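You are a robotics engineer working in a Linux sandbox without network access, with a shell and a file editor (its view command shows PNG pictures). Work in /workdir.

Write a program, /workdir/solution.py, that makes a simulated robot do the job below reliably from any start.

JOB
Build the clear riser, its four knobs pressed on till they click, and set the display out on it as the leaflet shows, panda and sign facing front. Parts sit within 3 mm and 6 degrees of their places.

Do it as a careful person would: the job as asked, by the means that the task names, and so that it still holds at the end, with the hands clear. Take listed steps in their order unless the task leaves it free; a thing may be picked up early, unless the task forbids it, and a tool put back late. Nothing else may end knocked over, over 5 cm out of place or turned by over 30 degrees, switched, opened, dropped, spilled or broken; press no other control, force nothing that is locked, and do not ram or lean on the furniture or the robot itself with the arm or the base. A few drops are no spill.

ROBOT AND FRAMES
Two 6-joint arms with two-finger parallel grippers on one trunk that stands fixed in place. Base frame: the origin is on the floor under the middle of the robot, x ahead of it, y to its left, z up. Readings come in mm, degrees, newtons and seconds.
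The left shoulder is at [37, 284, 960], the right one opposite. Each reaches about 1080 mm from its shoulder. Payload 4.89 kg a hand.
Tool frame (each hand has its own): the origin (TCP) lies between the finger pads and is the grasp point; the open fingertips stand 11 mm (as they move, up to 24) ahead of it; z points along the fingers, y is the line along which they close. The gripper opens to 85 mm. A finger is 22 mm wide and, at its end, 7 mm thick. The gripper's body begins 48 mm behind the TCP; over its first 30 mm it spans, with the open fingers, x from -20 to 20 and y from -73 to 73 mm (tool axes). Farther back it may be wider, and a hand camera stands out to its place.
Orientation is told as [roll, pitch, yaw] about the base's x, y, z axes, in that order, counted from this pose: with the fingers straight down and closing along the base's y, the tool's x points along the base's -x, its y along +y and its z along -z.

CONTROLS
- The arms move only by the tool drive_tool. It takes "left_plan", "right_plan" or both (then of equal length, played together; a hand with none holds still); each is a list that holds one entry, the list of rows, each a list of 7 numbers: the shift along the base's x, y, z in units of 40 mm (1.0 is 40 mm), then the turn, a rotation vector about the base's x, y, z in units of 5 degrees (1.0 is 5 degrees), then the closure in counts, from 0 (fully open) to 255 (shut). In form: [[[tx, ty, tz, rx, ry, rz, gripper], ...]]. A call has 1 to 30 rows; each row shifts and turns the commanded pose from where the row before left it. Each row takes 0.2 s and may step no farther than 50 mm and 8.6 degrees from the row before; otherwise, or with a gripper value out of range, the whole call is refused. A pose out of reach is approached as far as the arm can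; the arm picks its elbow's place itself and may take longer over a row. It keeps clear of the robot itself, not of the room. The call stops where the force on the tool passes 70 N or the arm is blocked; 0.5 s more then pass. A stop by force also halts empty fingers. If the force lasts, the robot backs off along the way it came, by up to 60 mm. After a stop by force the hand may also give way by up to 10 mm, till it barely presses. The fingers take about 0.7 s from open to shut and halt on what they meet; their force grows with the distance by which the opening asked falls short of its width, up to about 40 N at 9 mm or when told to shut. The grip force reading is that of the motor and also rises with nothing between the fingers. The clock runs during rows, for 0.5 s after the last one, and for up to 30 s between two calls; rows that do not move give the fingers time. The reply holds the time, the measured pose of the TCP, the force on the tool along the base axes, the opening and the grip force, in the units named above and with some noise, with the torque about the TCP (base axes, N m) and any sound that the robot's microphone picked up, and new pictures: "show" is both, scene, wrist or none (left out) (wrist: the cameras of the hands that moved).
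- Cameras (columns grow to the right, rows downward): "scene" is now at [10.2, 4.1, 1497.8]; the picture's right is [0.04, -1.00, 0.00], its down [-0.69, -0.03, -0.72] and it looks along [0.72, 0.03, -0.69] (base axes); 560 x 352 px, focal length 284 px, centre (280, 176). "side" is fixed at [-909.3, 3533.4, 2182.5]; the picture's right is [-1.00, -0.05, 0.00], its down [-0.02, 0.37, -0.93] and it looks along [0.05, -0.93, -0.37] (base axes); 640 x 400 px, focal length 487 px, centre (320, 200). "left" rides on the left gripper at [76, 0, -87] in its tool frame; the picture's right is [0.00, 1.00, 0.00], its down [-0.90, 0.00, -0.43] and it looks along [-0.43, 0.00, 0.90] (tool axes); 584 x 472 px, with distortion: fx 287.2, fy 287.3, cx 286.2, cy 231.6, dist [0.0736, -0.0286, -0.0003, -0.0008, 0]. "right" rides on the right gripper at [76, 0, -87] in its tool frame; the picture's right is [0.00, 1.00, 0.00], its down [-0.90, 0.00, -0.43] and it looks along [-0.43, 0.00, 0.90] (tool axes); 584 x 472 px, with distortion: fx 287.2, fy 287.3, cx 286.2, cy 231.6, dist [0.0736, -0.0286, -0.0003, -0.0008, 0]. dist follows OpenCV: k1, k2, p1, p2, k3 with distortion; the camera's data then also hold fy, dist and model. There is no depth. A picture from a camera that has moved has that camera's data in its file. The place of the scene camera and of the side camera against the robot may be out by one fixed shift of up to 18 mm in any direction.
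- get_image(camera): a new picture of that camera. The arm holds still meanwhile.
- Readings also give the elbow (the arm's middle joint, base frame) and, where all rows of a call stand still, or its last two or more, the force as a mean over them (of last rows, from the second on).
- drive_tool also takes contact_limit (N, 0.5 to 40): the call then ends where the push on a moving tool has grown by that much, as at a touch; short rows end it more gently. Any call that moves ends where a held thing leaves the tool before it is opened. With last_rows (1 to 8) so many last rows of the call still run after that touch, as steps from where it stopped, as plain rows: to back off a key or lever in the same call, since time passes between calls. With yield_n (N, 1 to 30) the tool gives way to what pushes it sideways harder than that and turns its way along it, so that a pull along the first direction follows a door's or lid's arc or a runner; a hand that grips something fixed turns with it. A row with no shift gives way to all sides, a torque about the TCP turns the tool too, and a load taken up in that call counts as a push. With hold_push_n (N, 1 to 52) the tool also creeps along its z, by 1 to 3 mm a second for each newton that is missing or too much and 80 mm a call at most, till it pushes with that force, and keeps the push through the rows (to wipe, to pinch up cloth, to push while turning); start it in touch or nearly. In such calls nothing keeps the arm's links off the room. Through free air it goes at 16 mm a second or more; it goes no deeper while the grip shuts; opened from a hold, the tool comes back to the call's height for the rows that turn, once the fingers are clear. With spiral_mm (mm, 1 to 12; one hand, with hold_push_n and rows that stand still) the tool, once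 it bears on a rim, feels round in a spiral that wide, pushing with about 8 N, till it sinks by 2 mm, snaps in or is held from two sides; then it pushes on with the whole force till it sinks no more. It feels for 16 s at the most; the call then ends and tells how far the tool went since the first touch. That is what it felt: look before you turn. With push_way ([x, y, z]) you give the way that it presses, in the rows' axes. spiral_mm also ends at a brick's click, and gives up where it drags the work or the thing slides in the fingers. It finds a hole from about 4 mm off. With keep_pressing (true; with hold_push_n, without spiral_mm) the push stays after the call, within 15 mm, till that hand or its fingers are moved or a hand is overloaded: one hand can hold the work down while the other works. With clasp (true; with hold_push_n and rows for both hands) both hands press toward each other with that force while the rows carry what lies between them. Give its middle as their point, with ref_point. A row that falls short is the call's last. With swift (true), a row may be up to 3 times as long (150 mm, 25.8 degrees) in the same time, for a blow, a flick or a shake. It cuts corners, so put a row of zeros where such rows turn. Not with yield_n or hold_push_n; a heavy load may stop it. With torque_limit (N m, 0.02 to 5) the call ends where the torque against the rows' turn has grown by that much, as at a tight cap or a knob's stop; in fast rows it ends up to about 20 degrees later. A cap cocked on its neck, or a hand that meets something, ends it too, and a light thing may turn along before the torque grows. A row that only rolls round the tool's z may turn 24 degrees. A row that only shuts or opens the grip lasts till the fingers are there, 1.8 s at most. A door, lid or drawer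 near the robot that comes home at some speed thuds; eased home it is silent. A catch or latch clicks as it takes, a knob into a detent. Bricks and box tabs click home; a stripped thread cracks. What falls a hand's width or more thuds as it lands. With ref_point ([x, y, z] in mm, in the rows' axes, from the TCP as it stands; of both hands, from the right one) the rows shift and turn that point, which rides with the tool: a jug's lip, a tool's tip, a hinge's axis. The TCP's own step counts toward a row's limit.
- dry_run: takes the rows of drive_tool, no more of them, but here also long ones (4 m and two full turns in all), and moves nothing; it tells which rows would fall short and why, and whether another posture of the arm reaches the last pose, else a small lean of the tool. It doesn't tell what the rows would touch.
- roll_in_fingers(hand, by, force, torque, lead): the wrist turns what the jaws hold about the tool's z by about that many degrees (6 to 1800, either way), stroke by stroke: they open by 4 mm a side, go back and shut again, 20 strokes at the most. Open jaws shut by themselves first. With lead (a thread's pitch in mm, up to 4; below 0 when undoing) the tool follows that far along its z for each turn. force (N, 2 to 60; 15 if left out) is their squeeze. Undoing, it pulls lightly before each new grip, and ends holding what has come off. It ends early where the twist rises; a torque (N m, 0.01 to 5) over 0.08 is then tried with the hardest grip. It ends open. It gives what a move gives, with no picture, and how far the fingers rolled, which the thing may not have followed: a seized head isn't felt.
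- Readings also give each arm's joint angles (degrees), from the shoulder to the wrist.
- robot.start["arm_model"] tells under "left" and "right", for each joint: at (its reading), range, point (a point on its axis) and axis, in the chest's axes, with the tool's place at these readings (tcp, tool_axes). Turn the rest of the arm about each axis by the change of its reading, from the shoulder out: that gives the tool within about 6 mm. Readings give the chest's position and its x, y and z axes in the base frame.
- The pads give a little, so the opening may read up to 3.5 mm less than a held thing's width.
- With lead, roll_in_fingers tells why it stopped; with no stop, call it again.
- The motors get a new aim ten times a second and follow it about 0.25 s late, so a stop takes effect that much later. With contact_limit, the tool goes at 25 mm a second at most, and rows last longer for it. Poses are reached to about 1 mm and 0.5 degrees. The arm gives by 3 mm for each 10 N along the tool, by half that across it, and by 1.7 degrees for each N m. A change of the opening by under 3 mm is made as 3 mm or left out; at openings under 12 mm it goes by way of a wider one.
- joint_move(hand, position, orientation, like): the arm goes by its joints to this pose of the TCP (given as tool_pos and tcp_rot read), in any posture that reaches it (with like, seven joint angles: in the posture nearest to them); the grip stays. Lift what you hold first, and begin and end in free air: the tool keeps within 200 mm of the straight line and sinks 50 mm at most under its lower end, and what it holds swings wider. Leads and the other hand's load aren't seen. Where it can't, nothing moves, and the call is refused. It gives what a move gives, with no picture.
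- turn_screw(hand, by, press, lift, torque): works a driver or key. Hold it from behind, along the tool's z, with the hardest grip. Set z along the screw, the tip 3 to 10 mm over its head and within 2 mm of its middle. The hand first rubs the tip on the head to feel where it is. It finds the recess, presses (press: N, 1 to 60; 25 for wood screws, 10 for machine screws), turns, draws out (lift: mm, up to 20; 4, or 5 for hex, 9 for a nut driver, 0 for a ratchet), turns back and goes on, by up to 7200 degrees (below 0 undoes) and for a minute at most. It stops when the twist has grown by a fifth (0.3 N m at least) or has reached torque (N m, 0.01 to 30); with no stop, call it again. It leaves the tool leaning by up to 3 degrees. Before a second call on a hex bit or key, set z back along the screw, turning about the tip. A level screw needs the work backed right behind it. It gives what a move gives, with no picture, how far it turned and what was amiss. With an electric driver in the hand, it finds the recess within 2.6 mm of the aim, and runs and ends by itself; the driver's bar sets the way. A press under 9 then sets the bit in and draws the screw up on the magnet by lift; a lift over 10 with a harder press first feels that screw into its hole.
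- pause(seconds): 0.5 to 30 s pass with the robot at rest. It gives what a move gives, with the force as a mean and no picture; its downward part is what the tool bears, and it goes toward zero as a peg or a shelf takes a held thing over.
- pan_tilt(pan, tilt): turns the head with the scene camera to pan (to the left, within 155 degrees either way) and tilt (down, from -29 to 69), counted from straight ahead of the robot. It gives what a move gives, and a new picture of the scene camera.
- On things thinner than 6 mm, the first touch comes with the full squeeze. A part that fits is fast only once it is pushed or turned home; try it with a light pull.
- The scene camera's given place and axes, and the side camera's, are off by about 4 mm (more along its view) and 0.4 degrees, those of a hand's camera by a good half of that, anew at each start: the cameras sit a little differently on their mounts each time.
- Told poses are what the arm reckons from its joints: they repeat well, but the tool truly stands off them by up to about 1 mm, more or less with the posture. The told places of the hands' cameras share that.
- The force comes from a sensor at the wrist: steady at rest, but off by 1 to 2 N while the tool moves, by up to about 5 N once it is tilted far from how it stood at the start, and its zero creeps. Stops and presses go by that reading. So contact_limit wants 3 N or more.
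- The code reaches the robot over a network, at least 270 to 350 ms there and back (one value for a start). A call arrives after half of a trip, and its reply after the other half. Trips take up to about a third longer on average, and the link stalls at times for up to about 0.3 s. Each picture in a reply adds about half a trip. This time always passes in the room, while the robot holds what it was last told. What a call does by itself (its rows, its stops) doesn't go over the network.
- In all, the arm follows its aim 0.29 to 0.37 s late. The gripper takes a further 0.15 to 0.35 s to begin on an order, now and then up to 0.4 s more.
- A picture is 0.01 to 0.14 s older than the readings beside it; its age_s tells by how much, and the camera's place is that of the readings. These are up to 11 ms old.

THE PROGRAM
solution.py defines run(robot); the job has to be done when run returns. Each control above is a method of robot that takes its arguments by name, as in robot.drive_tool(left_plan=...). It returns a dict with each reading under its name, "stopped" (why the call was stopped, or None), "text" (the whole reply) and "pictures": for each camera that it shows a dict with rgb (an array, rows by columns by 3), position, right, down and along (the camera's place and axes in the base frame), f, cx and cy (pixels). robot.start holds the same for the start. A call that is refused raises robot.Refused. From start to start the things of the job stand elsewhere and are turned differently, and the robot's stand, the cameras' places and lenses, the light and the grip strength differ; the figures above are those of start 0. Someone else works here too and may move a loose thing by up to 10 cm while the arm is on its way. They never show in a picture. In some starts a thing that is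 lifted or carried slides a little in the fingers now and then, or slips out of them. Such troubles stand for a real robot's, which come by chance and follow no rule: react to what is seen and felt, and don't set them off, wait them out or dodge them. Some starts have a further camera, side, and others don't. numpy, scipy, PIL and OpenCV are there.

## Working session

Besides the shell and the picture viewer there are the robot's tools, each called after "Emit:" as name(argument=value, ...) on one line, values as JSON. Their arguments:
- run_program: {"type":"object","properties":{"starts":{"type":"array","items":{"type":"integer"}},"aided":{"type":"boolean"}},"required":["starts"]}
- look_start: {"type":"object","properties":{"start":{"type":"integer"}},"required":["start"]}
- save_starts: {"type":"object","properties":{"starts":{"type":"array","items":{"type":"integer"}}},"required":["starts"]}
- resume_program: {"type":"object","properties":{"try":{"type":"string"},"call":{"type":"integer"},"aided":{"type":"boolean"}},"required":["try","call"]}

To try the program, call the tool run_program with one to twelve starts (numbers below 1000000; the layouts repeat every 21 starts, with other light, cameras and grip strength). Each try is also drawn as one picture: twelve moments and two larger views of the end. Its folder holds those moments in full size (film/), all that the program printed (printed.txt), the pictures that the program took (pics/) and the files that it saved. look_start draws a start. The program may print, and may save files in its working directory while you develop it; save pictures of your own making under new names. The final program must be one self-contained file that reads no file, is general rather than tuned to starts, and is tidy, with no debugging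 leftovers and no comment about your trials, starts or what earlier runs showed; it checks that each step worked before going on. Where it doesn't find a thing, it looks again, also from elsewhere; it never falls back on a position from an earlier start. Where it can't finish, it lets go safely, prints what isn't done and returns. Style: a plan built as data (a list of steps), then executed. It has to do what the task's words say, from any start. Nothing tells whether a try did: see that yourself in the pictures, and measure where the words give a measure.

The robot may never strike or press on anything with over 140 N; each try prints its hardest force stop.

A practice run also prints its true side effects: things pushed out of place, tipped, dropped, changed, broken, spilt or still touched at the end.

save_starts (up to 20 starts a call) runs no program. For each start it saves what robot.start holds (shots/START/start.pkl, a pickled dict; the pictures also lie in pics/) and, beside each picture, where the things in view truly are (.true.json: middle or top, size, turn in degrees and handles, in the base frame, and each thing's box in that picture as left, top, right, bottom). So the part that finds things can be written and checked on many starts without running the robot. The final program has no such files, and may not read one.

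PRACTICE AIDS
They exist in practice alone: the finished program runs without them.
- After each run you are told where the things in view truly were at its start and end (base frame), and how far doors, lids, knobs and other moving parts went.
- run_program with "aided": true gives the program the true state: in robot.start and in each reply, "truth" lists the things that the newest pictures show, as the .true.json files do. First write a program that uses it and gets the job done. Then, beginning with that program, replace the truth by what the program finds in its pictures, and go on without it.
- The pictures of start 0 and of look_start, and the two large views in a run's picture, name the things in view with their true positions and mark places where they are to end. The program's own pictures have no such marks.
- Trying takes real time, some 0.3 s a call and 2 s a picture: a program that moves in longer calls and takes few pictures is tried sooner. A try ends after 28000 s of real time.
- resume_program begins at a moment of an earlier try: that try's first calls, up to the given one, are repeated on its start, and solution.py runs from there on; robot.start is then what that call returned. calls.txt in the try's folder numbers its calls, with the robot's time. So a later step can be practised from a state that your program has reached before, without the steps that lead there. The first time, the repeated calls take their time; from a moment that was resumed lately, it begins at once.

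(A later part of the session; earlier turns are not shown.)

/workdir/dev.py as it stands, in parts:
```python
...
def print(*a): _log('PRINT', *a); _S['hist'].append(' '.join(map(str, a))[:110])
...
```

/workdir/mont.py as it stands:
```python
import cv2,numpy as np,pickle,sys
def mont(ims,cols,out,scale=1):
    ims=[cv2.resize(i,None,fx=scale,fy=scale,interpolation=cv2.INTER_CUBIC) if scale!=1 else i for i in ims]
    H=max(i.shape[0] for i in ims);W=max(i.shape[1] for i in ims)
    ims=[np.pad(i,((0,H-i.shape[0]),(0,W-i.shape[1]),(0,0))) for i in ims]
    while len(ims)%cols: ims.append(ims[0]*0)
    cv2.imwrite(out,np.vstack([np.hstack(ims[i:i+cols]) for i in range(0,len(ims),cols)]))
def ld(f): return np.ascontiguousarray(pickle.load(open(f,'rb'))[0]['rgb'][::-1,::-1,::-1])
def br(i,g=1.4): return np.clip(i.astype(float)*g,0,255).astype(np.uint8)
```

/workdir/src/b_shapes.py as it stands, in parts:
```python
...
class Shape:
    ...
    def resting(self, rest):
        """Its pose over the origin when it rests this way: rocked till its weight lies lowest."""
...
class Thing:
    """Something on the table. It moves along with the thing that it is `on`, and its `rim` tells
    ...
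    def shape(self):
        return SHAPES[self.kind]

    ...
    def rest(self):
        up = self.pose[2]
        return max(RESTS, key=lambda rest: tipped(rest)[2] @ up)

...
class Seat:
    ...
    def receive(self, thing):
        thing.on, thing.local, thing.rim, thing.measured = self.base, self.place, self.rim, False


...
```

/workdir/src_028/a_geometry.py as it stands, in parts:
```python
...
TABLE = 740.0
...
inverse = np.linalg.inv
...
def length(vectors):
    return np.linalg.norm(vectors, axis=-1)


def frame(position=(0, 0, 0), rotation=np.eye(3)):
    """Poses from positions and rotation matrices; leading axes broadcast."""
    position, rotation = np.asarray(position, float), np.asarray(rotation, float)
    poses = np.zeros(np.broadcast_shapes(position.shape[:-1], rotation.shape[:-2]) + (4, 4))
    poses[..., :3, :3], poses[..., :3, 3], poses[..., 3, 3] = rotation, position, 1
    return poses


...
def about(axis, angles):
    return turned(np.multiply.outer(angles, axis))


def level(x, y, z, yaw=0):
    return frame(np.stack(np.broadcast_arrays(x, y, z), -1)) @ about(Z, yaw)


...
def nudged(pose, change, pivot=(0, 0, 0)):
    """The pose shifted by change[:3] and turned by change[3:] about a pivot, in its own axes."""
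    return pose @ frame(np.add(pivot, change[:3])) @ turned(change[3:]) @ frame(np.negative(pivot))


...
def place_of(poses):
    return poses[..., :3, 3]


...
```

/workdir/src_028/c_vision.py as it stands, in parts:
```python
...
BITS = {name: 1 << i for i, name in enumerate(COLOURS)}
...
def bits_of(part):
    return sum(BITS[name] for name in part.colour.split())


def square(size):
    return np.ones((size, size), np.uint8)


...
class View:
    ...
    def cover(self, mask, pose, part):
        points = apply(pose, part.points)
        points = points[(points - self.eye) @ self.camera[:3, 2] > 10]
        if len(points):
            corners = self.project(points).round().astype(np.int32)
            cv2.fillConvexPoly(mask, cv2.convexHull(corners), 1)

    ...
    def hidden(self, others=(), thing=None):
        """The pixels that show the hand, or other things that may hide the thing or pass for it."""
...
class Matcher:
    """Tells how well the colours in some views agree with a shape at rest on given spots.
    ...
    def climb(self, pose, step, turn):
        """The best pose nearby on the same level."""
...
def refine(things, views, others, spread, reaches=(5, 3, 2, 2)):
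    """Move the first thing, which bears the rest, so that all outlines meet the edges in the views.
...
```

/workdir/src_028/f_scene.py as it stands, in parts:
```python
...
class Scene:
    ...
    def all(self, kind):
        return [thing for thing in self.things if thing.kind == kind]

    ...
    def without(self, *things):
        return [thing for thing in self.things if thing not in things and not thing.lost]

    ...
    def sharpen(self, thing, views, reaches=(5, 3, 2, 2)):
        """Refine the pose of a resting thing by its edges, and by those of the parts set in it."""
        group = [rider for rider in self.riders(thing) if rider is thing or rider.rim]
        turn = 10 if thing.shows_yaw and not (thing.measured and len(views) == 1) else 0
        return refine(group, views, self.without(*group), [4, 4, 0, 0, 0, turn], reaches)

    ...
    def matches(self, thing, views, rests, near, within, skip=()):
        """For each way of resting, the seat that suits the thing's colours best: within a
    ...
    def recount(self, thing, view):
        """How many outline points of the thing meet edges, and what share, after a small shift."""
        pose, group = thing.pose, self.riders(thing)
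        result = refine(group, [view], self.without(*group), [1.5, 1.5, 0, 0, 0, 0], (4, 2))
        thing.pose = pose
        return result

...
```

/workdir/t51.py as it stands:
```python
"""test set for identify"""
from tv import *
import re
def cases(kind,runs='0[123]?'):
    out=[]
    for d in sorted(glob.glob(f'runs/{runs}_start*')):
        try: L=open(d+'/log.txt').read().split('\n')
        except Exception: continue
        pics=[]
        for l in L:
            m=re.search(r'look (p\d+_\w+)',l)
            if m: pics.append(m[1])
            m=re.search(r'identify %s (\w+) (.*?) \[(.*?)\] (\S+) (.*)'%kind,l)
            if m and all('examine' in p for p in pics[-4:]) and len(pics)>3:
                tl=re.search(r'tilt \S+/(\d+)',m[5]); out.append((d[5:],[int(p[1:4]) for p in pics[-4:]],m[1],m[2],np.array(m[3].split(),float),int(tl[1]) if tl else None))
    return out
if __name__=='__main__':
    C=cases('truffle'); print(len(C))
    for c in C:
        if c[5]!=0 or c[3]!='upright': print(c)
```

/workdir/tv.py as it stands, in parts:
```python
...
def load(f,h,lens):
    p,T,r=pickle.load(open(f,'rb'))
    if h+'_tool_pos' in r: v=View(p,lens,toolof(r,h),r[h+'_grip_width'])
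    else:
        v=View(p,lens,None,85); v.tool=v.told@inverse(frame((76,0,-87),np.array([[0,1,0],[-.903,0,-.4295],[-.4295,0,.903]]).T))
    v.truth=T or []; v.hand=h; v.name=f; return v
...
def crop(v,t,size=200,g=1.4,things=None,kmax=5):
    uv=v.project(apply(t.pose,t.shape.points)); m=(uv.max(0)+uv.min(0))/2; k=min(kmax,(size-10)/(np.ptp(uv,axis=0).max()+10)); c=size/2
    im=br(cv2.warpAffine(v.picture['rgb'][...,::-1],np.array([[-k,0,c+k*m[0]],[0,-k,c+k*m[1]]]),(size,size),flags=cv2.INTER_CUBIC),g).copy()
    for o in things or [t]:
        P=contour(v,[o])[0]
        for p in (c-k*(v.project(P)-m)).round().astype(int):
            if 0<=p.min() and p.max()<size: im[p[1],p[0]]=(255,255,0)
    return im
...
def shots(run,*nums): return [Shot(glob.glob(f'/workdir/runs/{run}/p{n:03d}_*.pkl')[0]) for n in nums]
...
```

View /workdir/v/a.png

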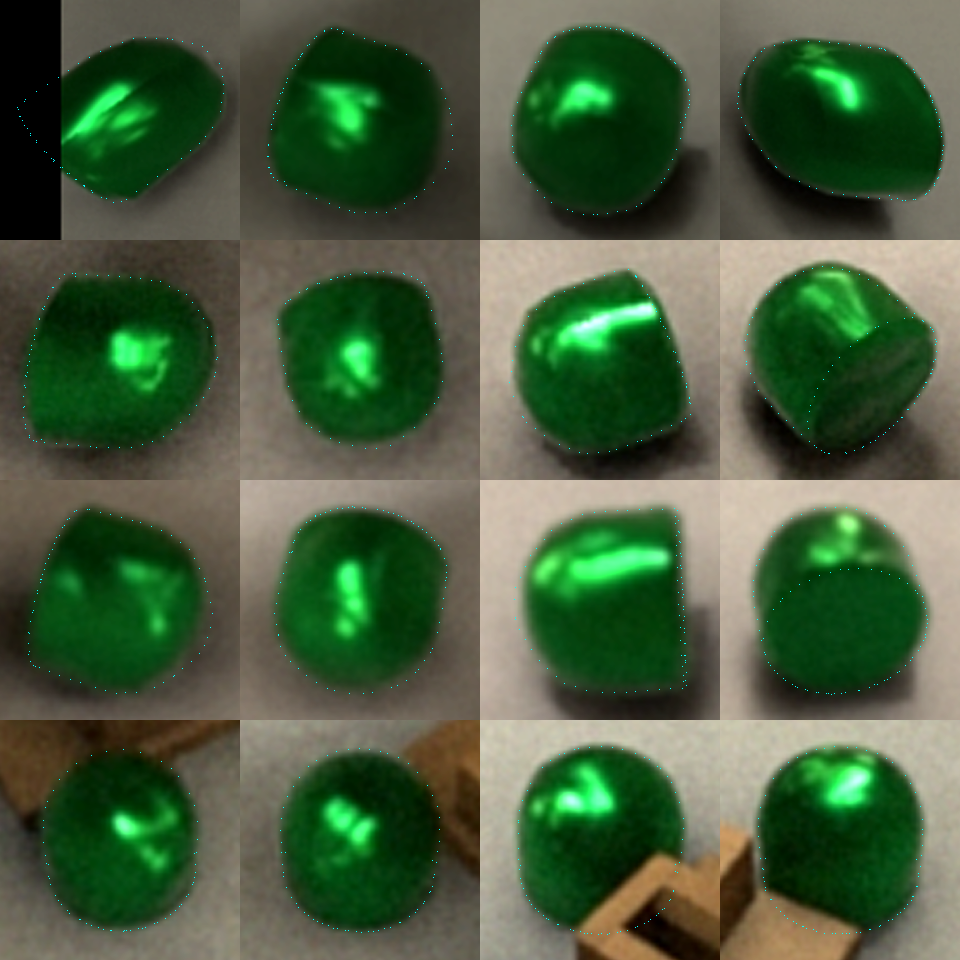

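```bash
cd /workdir && cat > t55.py <<'E'
from t51 import *
from multiprocessing import Pool
def ident(self,thing,views,reaches,zs,colour,step):
    def turns(vectors): return [nudged(frame(), [0, 0, 0, *turn], thing.centre) @ thing.pose for turn in vectors]
    fits=[]; others=self.without(thing)
    for seat in self.matches(thing, views, thing.shape.rests, thing.centre, thing.shape.radius + 10):
        seat.receive(thing); best=None
        for thing.pose in turns(np.outer(np.arange(0,360,step if thing.lies else 360),Z)):
            refine([thing],views,others,[4,4,zs,0,0,10*thing.shows_yaw],reaches)
            counts,shares=np.transpose([self.recount(thing,v) for v in views]); r=counts@shares
            if colour:
                inter=union=0
                for v in views:
                    m=np.zeros(v.rgb.shape[:2],np.uint8)
                    for p in thing.shape.solids: v.cover(m,thing.pose,p)
                    win=(cv2.dilate(m,square(15))>0)&~v.hidden(others,thing); col=v.colours&bits_of(thing.shape.parts[0])>0
                    inter+=(win&col&(m>0)).sum(); union+=(win&(col|(m>0))).sum()
                r*=(inter/max(union,1))**colour
            if best is None or r>best[0]: best=(r,thing.rest,thing.pose)
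        fits.append(best)
    return sorted(fits,key=lambda f:-f[0])
VAR=[((8,5,3),0,0,30),((4,3,2),0,0,30),((4,3,2),2,0,30),((8,5,3),2,0,30),((4,3,2),2,4,30)]
def one(c):
    try: S=shots(c[0],*c[1])
    except Exception as e: return None
    sc=S[-1].scene; V=[s.view for s in S]; t=min(sc.all(KIND),key=lambda t:length(t.centre-c[4])); seat=t.seat; out=[]
    for v in VAR:
        seat.receive(t); f=ident(sc,t,V,*v)
        out.append('%-7s %4.2f %4.0f'%(f[0][1][:7],f[1][0]/f[0][0] if len(f)>1 else 0,np.degrees(np.arctan2(f[0][2][1,2],f[0][2][0,2]))) if f else 'none')
    return '%-12s %3d %4s | '%(c[0],c[1][0],c[5])+' | '.join(out)
KIND=sys.argv[1]
C=[c for c in cases(KIND) if c[0][:3]>='017' and c[2]=='True' and c[5]!=20]
C=[c for c in C if c[5]!=0]+[c for c in C if c[5]==0][::9] if KIND=='truffle' else C[::3]
with Pool(2) as p:
    for r in p.imap(one,C): print(r,flush=True)
E
time OMP_NUM_THREADS=1 python t55.py truffle
```

```text
017_start14  143  149 | on its  0.48  -42 | on its  0.54  -43 | on its  0.43  -24 | on its  0.45  -24 | on its  0.38  -24
017_start14  153  149 | on its  0.52  -35 | on its  0.53  -42 | on its  0.48  -21 | on its  0.45  -24 | on its  0.42  -21
017_start14  166  149 | on its  0.47  -33 | on its  0.48  -29 | on its  0.52  -21 | on its  0.45  -25 | on its  0.41  -21
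017_start14  176   96 | lying 0 0.53  -34 | lying 0 0.66  -40 | lying 0 0.90  -40 | lying 0 0.61  -33 | lying 0 0.75  -40
017_start14  183   96 | lying 0 0.57  -86 | lying 0 0.48  -87 | lying 0 0.63  -89 | lying 0 0.62  -89 | lying 0 0.61  -89
017_start16  112   90 | lying 0 0.53 -131 | lying 0 0.55 -128 | lying 0 0.49 -129 | lying 0 0.54 -131 | lying 0 0.41 -129
017_start2   153   18 | on its  0.76  163 | lying 0 0.93   93 | on its  0.84 -150 | on its  0.87  172 | on its  0.76 -135
023_start27  371  171 | on its  0.71  -28 | on its  0.67  -33 | on its  0.71  -35 | on its  0.65  -35 | on its  0.71  -35
023_start27  379  173 | on its  0.76  -34 | on its  0.68  -37 | on its  0.80  -37 | on its  0.86  -32 | on its  0.86  -37
023_start27  387  172 | on its  0.90  -39 | on its  0.69  -32 | on its  0.64  -30 | on its  0.71  -24 | on its  0.66  -30
023_start27  394   96 | lying 0 0.64  -87 | lying 0 0.75  -80 | lying 0 0.49  -80 | lying 0 0.52  -80 | lying 0 0.48  -80
023_start8   240   96 | lying 0 0.72   49 | upright 0.96    0 | lying 0 0.79   41 | lying 0 0.61   50 | lying 0 0.75   41
023_start8   245   96 | lying 0 0.67  -91 | lying 0 0.66  -83 | lying 0 0.59  -86 | lying 0 0.66  -91 | lying 0 0.62  -86
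023_start8   253   96 | lying 0 0.93  -90 | lying 0 0.67  -96 | lying 0 0.66  -84 | lying 0 0.56  -87 | lying 0 0.51  -84
023_start8   261   96 | lying 0 0.68  -84 | upright 0.99    0 | lying 0 0.46  -86 | lying 0 0.58  -85 | lying 0 0.44  -86
029_start85  109   90 | lying 0 0.42  124 | upright 0.84    0 | on its  0.77   14 | lying 0 0.54  122 | on its  0.58   14
029_start91  110   90 | lying 0 0.43 -158 | lying 0 1.00   27 | upright 0.97    0 | lying 0 0.49 -156 | on its  0.74   47
032_start96  130   96 | upright 0.83    0 | upright 0.78    0 | on its  0.81  149 | on its  0.92   26 | on its  0.84  149
032_start96  138   96 | upright 0.80    0 | on its  0.96  -51 | on its  0.81   26 | on its  0.89   26 | on its  0.72   26
032_start96  146   96 | upright 1.00    0 | upright 0.94    0 | on its  0.75   25 | on its  0.83   23 | on its  0.68   25
032_start96  154   96 | upright 0.91    0 | upright 0.92    0 | on its  0.66   56 | on its  0.81   31 | on its  0.61   56
032_start96  162   96 | upright 0.98    0 | on its  0.90  167 | on its  0.89  151 | on its  0.75   28 | on its  0.79  -84
032_start96  170   96 | upright 0.93    0 | upright 0.99    0 | on its  0.70 -102 | on its  0.82  -86 | on its  0.58 -102
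032_start96  178   96 | upright 0.82    0 | upright 0.83    0 | on its  0.80   19 | on its  0.77   20 | on its  0.63   19
032_start98  154   96 | upright 0.88    0 | upright 0.96    0 | on its  0.81  -30 | lying 0 0.98  141 | on its  0.72  -30
032_start98  162   96 | lying 0 0.90  140 | upright 0.72    0 | on its  0.77  -14 | lying 0 0.89  141 | on its  0.69  -14
017_start14  126    0 | upright 0.32    0 | upright 0.31    0 | upright 0.42    0 | upright 0.48    0 | upright 0.30    0
017_start2   209    0 | upright 0.47   35 | upright 0.47   35 | upright 0.49   35 | upright 0.49   35 | upright 0.44   35
023_start27  239    0 | upright 0.30    0 | upright 0.28    0 | upright 0.43    0 | upright 0.66    0 | upright 0.39    0
023_start27  311    0 | upright 0.36    0 | upright 0.32    0 | upright 0.52    0 | upright 0.72    0 | upright 0.38    0
023_start8   266    0 | upright 0.34    0 | upright 0.32    0 | upright 0.39    0 | upright 0.54    0 | upright 0.30    0
025_start63  166    0 | upright 0.43   86 | upright 0.44   86 | upright 0.49   86 | upright 0.66   86 | upright 0.31   86
025_start63  265    0 | upright 0.49  -90 | upright 0.47  -90 | upright 0.45  -90 | upright 0.60  -90 | upright 0.35  -90
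025_start71  153    0 | upright 0.35 -153 | upright 0.37 -153 | upright 0.52 -153 | upright 0.62 -153 | upright 0.48 -153
025_start73  170    0 | upright 0.49  -90 | upright 0.49  -90 | upright 0.52  -90 | upright 0.71  -90 | upright 0.41  -90
025_start73  270    0 | upright 0.49  -90 | upright 0.51  -90 | upright 0.58  -90 | upright 0.82  -90 | upright 0.26  -90
025_start81  185    0 | upright 0.44   17 | upright 0.38   17 | upright 0.67   17 | upright 0.76   17 | upright 0.66   17
029_start85  114    0 | upright 0.31    0 | upright 0.29    0 | upright 0.42    0 | upright 0.49    0 | upright 0.35    0
real	5m7.787s
user	10m5.988s
sys	0m0.342s
```

```bash
cd /workdir && python - <<'E'
s=open('t55.py').read()
a=s.index('def ident'); b=s.index('def one')
s=s[:a]+'''import copy
def ident(self,thing,views,reaches,zs,mode,step,common):
    def turns(vectors): return [nudged(frame(), [0, 0, 0, *turn], thing.centre) @ thing.pose for turn in vectors]
    fits=[]; others=self.without(thing)
    seats=self.matches(thing, views, thing.shape.rests, thing.centre, thing.shape.radius + 10)
    views=[copy.copy(v) for v in views]
    for v in views:
        bal=v.rgb/v.lens.grey.astype(np.float32)
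        if mode==1: v.rgb=60*bal/(bal.mean(-1,keepdims=True)+0.15)
        if mode==2: v.rgb=100*(bal-bal.mean(-1,keepdims=True))
        if mode==3: v.rgb=cv2.GaussianBlur(np.float32(v.colours&bits_of(thing.shape.parts[0])>0)*100,(0,0),1)[...,None].repeat(3,-1)
    for seat in seats:
        seat.receive(thing); best=None
        for thing.pose in turns(np.outer(np.arange(0,360,step if thing.lies else 360),Z)):
            refine([thing],views,others,[4,4,zs,0,0,common*thing.shows_yaw],reaches)
            counts,shares=np.transpose([self.recount(thing,v) for v in views]); r=counts@shares
            if best is None or r>best[0]: best=(r,thing.rest,thing.pose)
        fits.append(best)
    return sorted(fits,key=lambda f:-f[0])
VAR=[((8,5,3),1.5,1,30,30),((8,5,3),1.5,2,30,30),((8,5,3),1.5,3,30,30),((8,5,3),1.5,0,30,30)]
'''+s[b:]
s=s.replace("if c[5]==0][::9]","if c[5]==0][::27]").replace("C=[c for c in C if c[5]!=0]+","C=[c for c in C if c[5]!=0 and (c[0],c[1][0]) not in [('032_start96',k) for k in (138,154,170)]+[('017_start14',153),('017_start14',166),('017_start2',153),('023_start27',379)]]+")
open('t55.py','w').write(s)
E
time OMP_NUM_THREADS=1 python t55.py truffle
```

```text
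017_start14  143  149 | on its  0.47  -31 | on its  0.56  -28 | on its  0.48  -26 | on its  0.45  -24
017_start14  176   96 | lying 0 0.62  -33 | lying 0 0.60  -33 | upright 0.90    0 | lying 0 0.59  -33
017_start14  183   96 | lying 0 0.66  -87 | lying 0 0.65  -91 | on its  0.99   39 | lying 0 0.64  -89
017_start16  112   90 | lying 0 0.86 -132 | lying 0 0.57 -129 | lying 0 0.81 -132 | lying 0 0.54 -131
023_start27  371  171 | on its  0.88  -42 | lying 0 0.94 -125 | on its  0.95   16 | on its  0.66  -35
023_start27  387  172 | on its  0.83  -38 | on its  0.89   23 | on its  0.82   39 | on its  0.82  -24
023_start27  394   96 | lying 0 0.66  -80 | lying 0 0.63  -82 | lying 0 0.81  -79 | lying 0 0.53  -80
023_start8   240   96 | lying 0 0.79   52 | on its  0.95  -48 | upright 0.83    0 | lying 0 0.58   51
023_start8   245   96 | on its  0.89  129 | lying 0 0.71  -89 | on its  0.97  -41 | lying 0 0.60  -91
023_start8   253   96 | on its  0.98  -46 | lying 0 0.70  -89 | on its  0.92   41 | lying 0 0.52  -87
023_start8   261   96 | lying 0 0.78  -82 | lying 0 0.65  -87 | on its  0.98   41 | lying 0 0.60  -85
029_start85  109   90 | lying 0 0.78  127 | lying 0 0.65  127 | lying 0 0.94  123 | lying 0 0.53  122
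029_start91  110   90 | lying 0 0.68 -156 | lying 0 0.40 -156 | on its  0.93   56 | lying 0 0.49 -156
032_start96  130   96 | on its  0.92   33 | lying 0 0.96  149 | on its  0.87   27 | on its  0.96   19
032_start96  146   96 | on its  0.96   27 | lying 0 0.92  152 | on its  0.89  -59 | on its  0.85   33
032_start96  162   96 | on its  0.80   30 | on its  0.92  -46 | on its  0.77  -64 | on its  0.71   28
032_start96  178   96 | on its  0.79   41 | on its  0.98   49 | on its  0.85   28 | on its  0.75   18
032_start98  154   96 | lying 0 0.84  129 | lying 0 0.88  131 | upright 0.81    0 | on its  0.96   -5
032_start98  162   96 | lying 0 0.87  130 | lying 0 0.84  131 | upright 0.91    0 | lying 0 1.00  141
017_start14  126    0 | upright 0.67    0 | upright 0.48    0 | upright 0.91    0 | upright 0.48    0
023_start27  311    0 | on its  0.88  105 | upright 0.98    0 | on its  0.80 -123 | upright 0.74    0
025_start63  265    0 | upright 0.71  -90 | upright 0.48  -90 | upright 0.95  -90 | upright 0.61  -90
025_start73  270    0 | on its  0.82  -38 | upright 0.68  -90 | on its  0.85  -69 | upright 0.82  -90
real	2m29.224s
user	4m46.319s
sys	0m0.273s
```

```bash
cd /workdir && cat > t56.py <<'E'
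from tv import *
for c,pose in pickle.load(open('v/tr.pkl','rb'))[:8]:
    S=shots(c[0],*c[1]); V=[s.view for s in S]; sc=S[-1].scene; t=min(sc.all('truffle'),key=lambda t:length(t.centre-c[4])); seat=t.seat
    ms=[]
    for m in sc.matches(t,V,t.shape.rests,t.centre,t.shape.radius+10): m.receive(t); ms.append((t.rest[:5],(t.centre-place_of(pose))[:2].round(1).tolist()))
    t.on=None; t.pose=pose@frame((0,0,-10)); ax=np.degrees(np.arctan2(t.pose[1,2],t.pose[0,2])); cen=t.centre
    def rate(): cs=np.transpose([sc.recount(t,v) for v in V]); return '%.0f %s'%(cs[0]@cs[1],cs[1].round(1).tolist())
    out=[rate()]
    t.pose=level(*cen[:2],TABLE,ax)@t.shape.resting('lying 0'); out.append(rate())
    sc.sharpen(t,V,(8,5,3)); out.append(rate())
    print(c[0],c[1][0],'%.0f'%ax,ms,out)
E
python t56.py
```

```text
023_start27 394 -81 [('on it', [-2.2, 4.3]), ('lying', [-0.2, -0.3]), ('uprig', [0.1, 2.1])] ['183 [0.7, 0.5, 0.8, 0.9]', '177 [0.7, 0.6, 0.7, 0.8]', '132 [0.6, 0.4, 0.7, 0.8]']
023_start8 245 -92 [('on it', [-0.4, 4.6]), ('lying', [0.3, 0.1]), ('uprig', [0.6, 2.3])] ['208 [0.8, 0.6, 0.8, 0.9]', '167 [0.8, 0.6, 0.6, 0.8]', '126 [0.7, 0.3, 0.7, 0.8]']
023_start8 261 -87 [('on it', [1.2, 1.8]), ('lying', [0.1, 0.1]), ('uprig', [0.1, 3.0])] ['193 [0.7, 0.6, 0.8, 0.9]', '132 [0.6, 0.6, 0.6, 0.6]', '98 [0.4, 0.3, 0.6, 0.7]']
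029_start91 110 -161 [('lying', [5.4, 1.3]), ('on it', [1.3, 3.3]), ('uprig', [3.3, 1.3])] ['129 [0.5, 0.7, 0.8, 0.6]', '115 [0.5, 0.7, 0.7, 0.7]', '165 [0.5, 0.7, 0.8, 0.8]']
032_start96 138 149 [('on it', [2.7, -2.6]), ('lying', [5.1, -3.8]), ('uprig', [2.1, -1.3])] ['145 [0.7, 0.9, 0.7, 0.6]', '114 [0.3, 0.8, 0.6, 0.7]', '106 [0.4, 0.7, 0.7, 0.5]']
032_start96 154 150 [('on it', [2.2, -0.3]), ('lying', [4.6, -3.2]), ('uprig', [2.3, -1.5])] ['116 [0.6, 0.8, 0.6, 0.5]', '116 [0.4, 0.8, 0.6, 0.7]', '118 [0.6, 0.8, 0.7, 0.5]']
032_start96 170 150 [('on it', [1.3, -0.7]), ('lying', [4.5, -5.1]), ('uprig', [1.8, -1.7])] ['118 [0.6, 0.9, 0.6, 0.4]', '120 [0.4, 0.8, 0.7, 0.7]', '127 [0.5, 0.8, 0.7, 0.6]']
032_start98 154 129 [('on it', [2.9, -4.1]), ('lying', [2.4, -5.4]), ('uprig', [1.4, -2.1])] ['174 [0.8, 0.8, 0.5, 0.8]', '129 [0.7, 0.6, 0.7, 0.5]', '134 [0.6, 0.7, 0.7, 0.5]']
```

```bash
cd /workdir && cat > t57.py <<'E'
from tv import *
ims=[]
for c,pose in [e for i,e in enumerate(pickle.load(open('v/tr.pkl','rb'))) if i in (1,4,7)]:
    S=shots(c[0],*c[1]); V=[s.view for s in S]; t=Thing('truffle',pose@frame((0,0,-10)))
    for v in V:
        m=v.colours&BITS['foil']>0; v.picture['rgb']=v.picture['rgb'].copy(); v.picture['rgb'][m,0]=150
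    ims+=[crop(v,t,240,kmax=4) for v in V]
mont(ims,4,'v/a.png')
E
python t57.py
```

```text
(no output)
```

View /workdir/v/a.png

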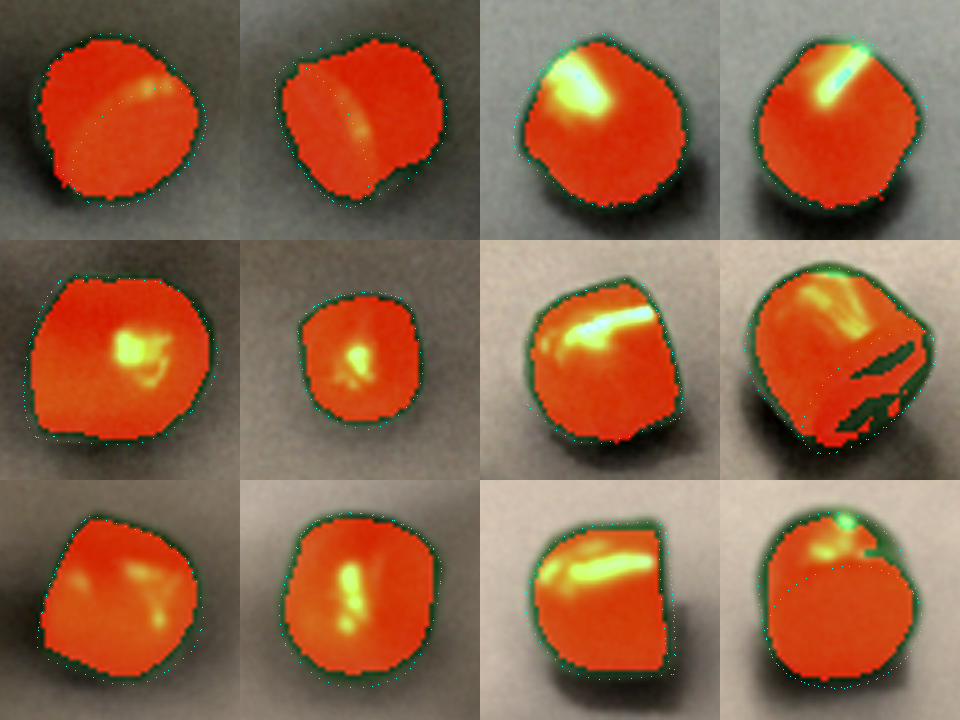

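```bash
cd /workdir && python - <<'E'
s=open('t55.py').read()
a=s.index('import copy'); b=s.index('KIND=sys')
s=s[:a]+'''def iou(thing,views,sights):
    inter=union=0
    for v,(col,ok) in zip(views,sights):
        m=np.zeros(v.rgb.shape[:2],np.uint8)
        for p in thing.shape.solids: v.cover(m,thing.pose,p)
        win=(cv2.dilate(m,square(15))>0)&ok
        inter+=(win&col&(m>0)).sum(); union+=(win&(col|(m>0))).sum()
    return inter/max(union,1)
def ident(self,thing,views,reaches,zs,step):
    fits=[]; others=self.without(thing)
    sights=[(cv2.dilate(np.uint8(v.colours&bits_of(thing.shape.parts[0])>0),square(3))>0,~v.hidden(others,thing)) for v in views]
    for seat in self.matches(thing, views, thing.shape.rests, thing.centre, thing.shape.radius + 10):
        seat.receive(thing); M=Matcher(thing,views,others,thing.rest); spot=thing.pose@inverse(M.rest)
        for yaw in np.arange(0,360,step if thing.lies else 360):
            thing.pose=M.climb(spot@about(Z,yaw),3,0)@M.rest
            refine([thing],views,others,[4,4,zs,0,0,10*thing.shows_yaw],reaches)
            counts,shares=np.transpose([self.recount(thing,v) for v in views]); r=counts@shares
            fits.append((r,iou(thing,views,sights),r/max(counts.sum(),1),thing.rest,thing.pose))
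    return fits
VAR=[((5,3,2),0,30),((5,3,2),1,30)]
def one(c):
    try: S=shots(c[0],*c[1])
    except Exception as e: return None
    sc=S[-1].scene; V=[s.view for s in S]; t=min(sc.all(KIND),key=lambda t:length(t.centre-c[4])); seat=t.seat; out=[]
    for v in VAR:
        seat.receive(t); F=ident(sc,t,V,*v)
        for key in (lambda f:f[0],lambda f:f[0]*f[1]**6,lambda f:f[1]**6):
            if not F: continue
            b=max(F,key=key); o=max([key(f) for f in F if f[3]!=b[3]] or [0])
            out.append('%-4s %4.2f %4.0f'%(b[3][:4],o/key(b),np.degrees(np.arctan2(b[4][1,2],b[4][0,2]))))
    return '%-12s %3d %4s | '%(c[0],c[1][0],c[5] if c[5] is not None else c[3][:4])+' | '.join(out)
'''+s[b:]
open('t55.py','w').write(s)
E
time OMP_NUM_THREADS=1 python t55.py truffle
```

```text
017_start14  143  149 | on i 0.54  -42 | on i 0.51  -42 | on i 0.95  -42 | on i 0.44  -24 | on i 0.30  -24 | on i 0.76  -33
017_start14  176   96 | lyin 0.68  -40 | lyin 0.48  -40 | lyin 0.63  -52 | lyin 0.69  -43 | lyin 0.37  -43 | lyin 0.69  -43
017_start14  183   96 | lyin 0.54  -86 | lyin 0.24  -86 | lyin 0.63  -86 | lyin 0.67  -89 | lyin 0.54  -89 | lyin 0.90  -89
017_start16  112   90 | lyin 0.52 -131 | lyin 0.18 -131 | lyin 0.46 -131 | lyin 0.53 -130 | lyin 0.30 -130 | lyin 0.69 -130
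023_start27  371  171 | on i 0.90  -45 | on i 0.80  -45 | on i 0.94   18 | on i 0.65  -32 | on i 0.56  -32 | on i 0.91   35
023_start27  387  172 | on i 0.82  -18 | on i 0.80  -18 | on i 0.94   60 | on i 0.74  -31 | on i 0.70  -31 | on i 0.85   42
023_start27  394   96 | lyin 0.75  -80 | lyin 0.65  -80 | lyin 0.70    5 | lyin 0.51  -80 | lyin 0.44  -80 | lyin 0.87  -80
023_start8   240   96 | lyin 0.59   51 | lyin 0.46   51 | lyin 0.77   51 | lyin 0.59   51 | lyin 0.36   51 | lyin 0.66   51
023_start8   245   96 | lyin 0.63  -90 | lyin 0.43  -99 | lyin 0.62  -99 | lyin 0.64  -86 | lyin 0.59  -86 | lyin 0.93  -86
023_start8   253   96 | lyin 0.67  -83 | lyin 0.35  -83 | lyin 0.58  -97 | lyin 0.63  -86 | lyin 0.51  -86 | lyin 0.87  -86
023_start8   261   96 | upri 0.98    0 | lyin 0.75  -85 | lyin 0.65    4 | lyin 0.57  -86 | lyin 0.44  -86 | lyin 0.86  -86
029_start85  109   90 | lyin 0.42  127 | lyin 0.14  127 | lyin 0.45  127 | lyin 0.54  121 | lyin 0.41  121 | lyin 0.78  121
029_start91  110   90 | lyin 0.46 -156 | lyin 0.36 -156 | lyin 0.84    1 | lyin 0.42 -156 | lyin 0.41 -156 | on i 0.97   71
032_start96  130   96 | lyin 0.90  143 | lyin 0.44  143 | lyin 0.70   32 | lyin 0.73  147 | lyin 0.64  147 | lyin 0.88  147
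032_start96  146   96 | lyin 0.66  143 | lyin 0.43  143 | lyin 0.72  143 | lyin 0.82  147 | lyin 0.67  147 | lyin 0.91  147
032_start96  162   96 | lyin 0.70  156 | lyin 0.45  156 | lyin 0.68  156 | lyin 0.76  149 | lyin 0.63  149 | lyin 0.86  149
032_start96  178   96 | lyin 0.81  145 | lyin 0.43  145 | lyin 0.73  145 | lyin 0.75  146 | lyin 0.63  146 | lyin 0.90  146
032_start98  154   96 | lyin 0.52  131 | lyin 0.26  131 | lyin 0.53  131 | lyin 0.67  131 | lyin 0.50  131 | lyin 0.84  131
032_start98  162   96 | lyin 0.43  130 | lyin 0.21  130 | lyin 0.54  130 | lyin 0.53  132 | lyin 0.45  132 | lyin 0.85  132
017_start14  126    0 | upri 0.32    0 | upri 0.05    0 | upri 0.18    0 | upri 0.38    0 | upri 0.17    0 | upri 0.55    0
023_start27  311    0 | upri 0.31    0 | upri 0.10    0 | upri 0.36    0 | upri 0.69    0 | upri 0.58    0 | upri 0.85    0
025_start63  265    0 | upri 0.52  -90 | upri 0.13  -90 | upri 0.26  -90 | upri 0.50  -90 | upri 0.24  -90 | upri 0.63  -90
025_start73  270    0 | upri 0.58  -90 | upri 0.30  -90 | upri 0.52  -90 | upri 0.65  -90 | upri 0.44  -90 | upri 0.94  -90
real	1m9.606s
user	2m13.441s
sys	0m0.201s
```

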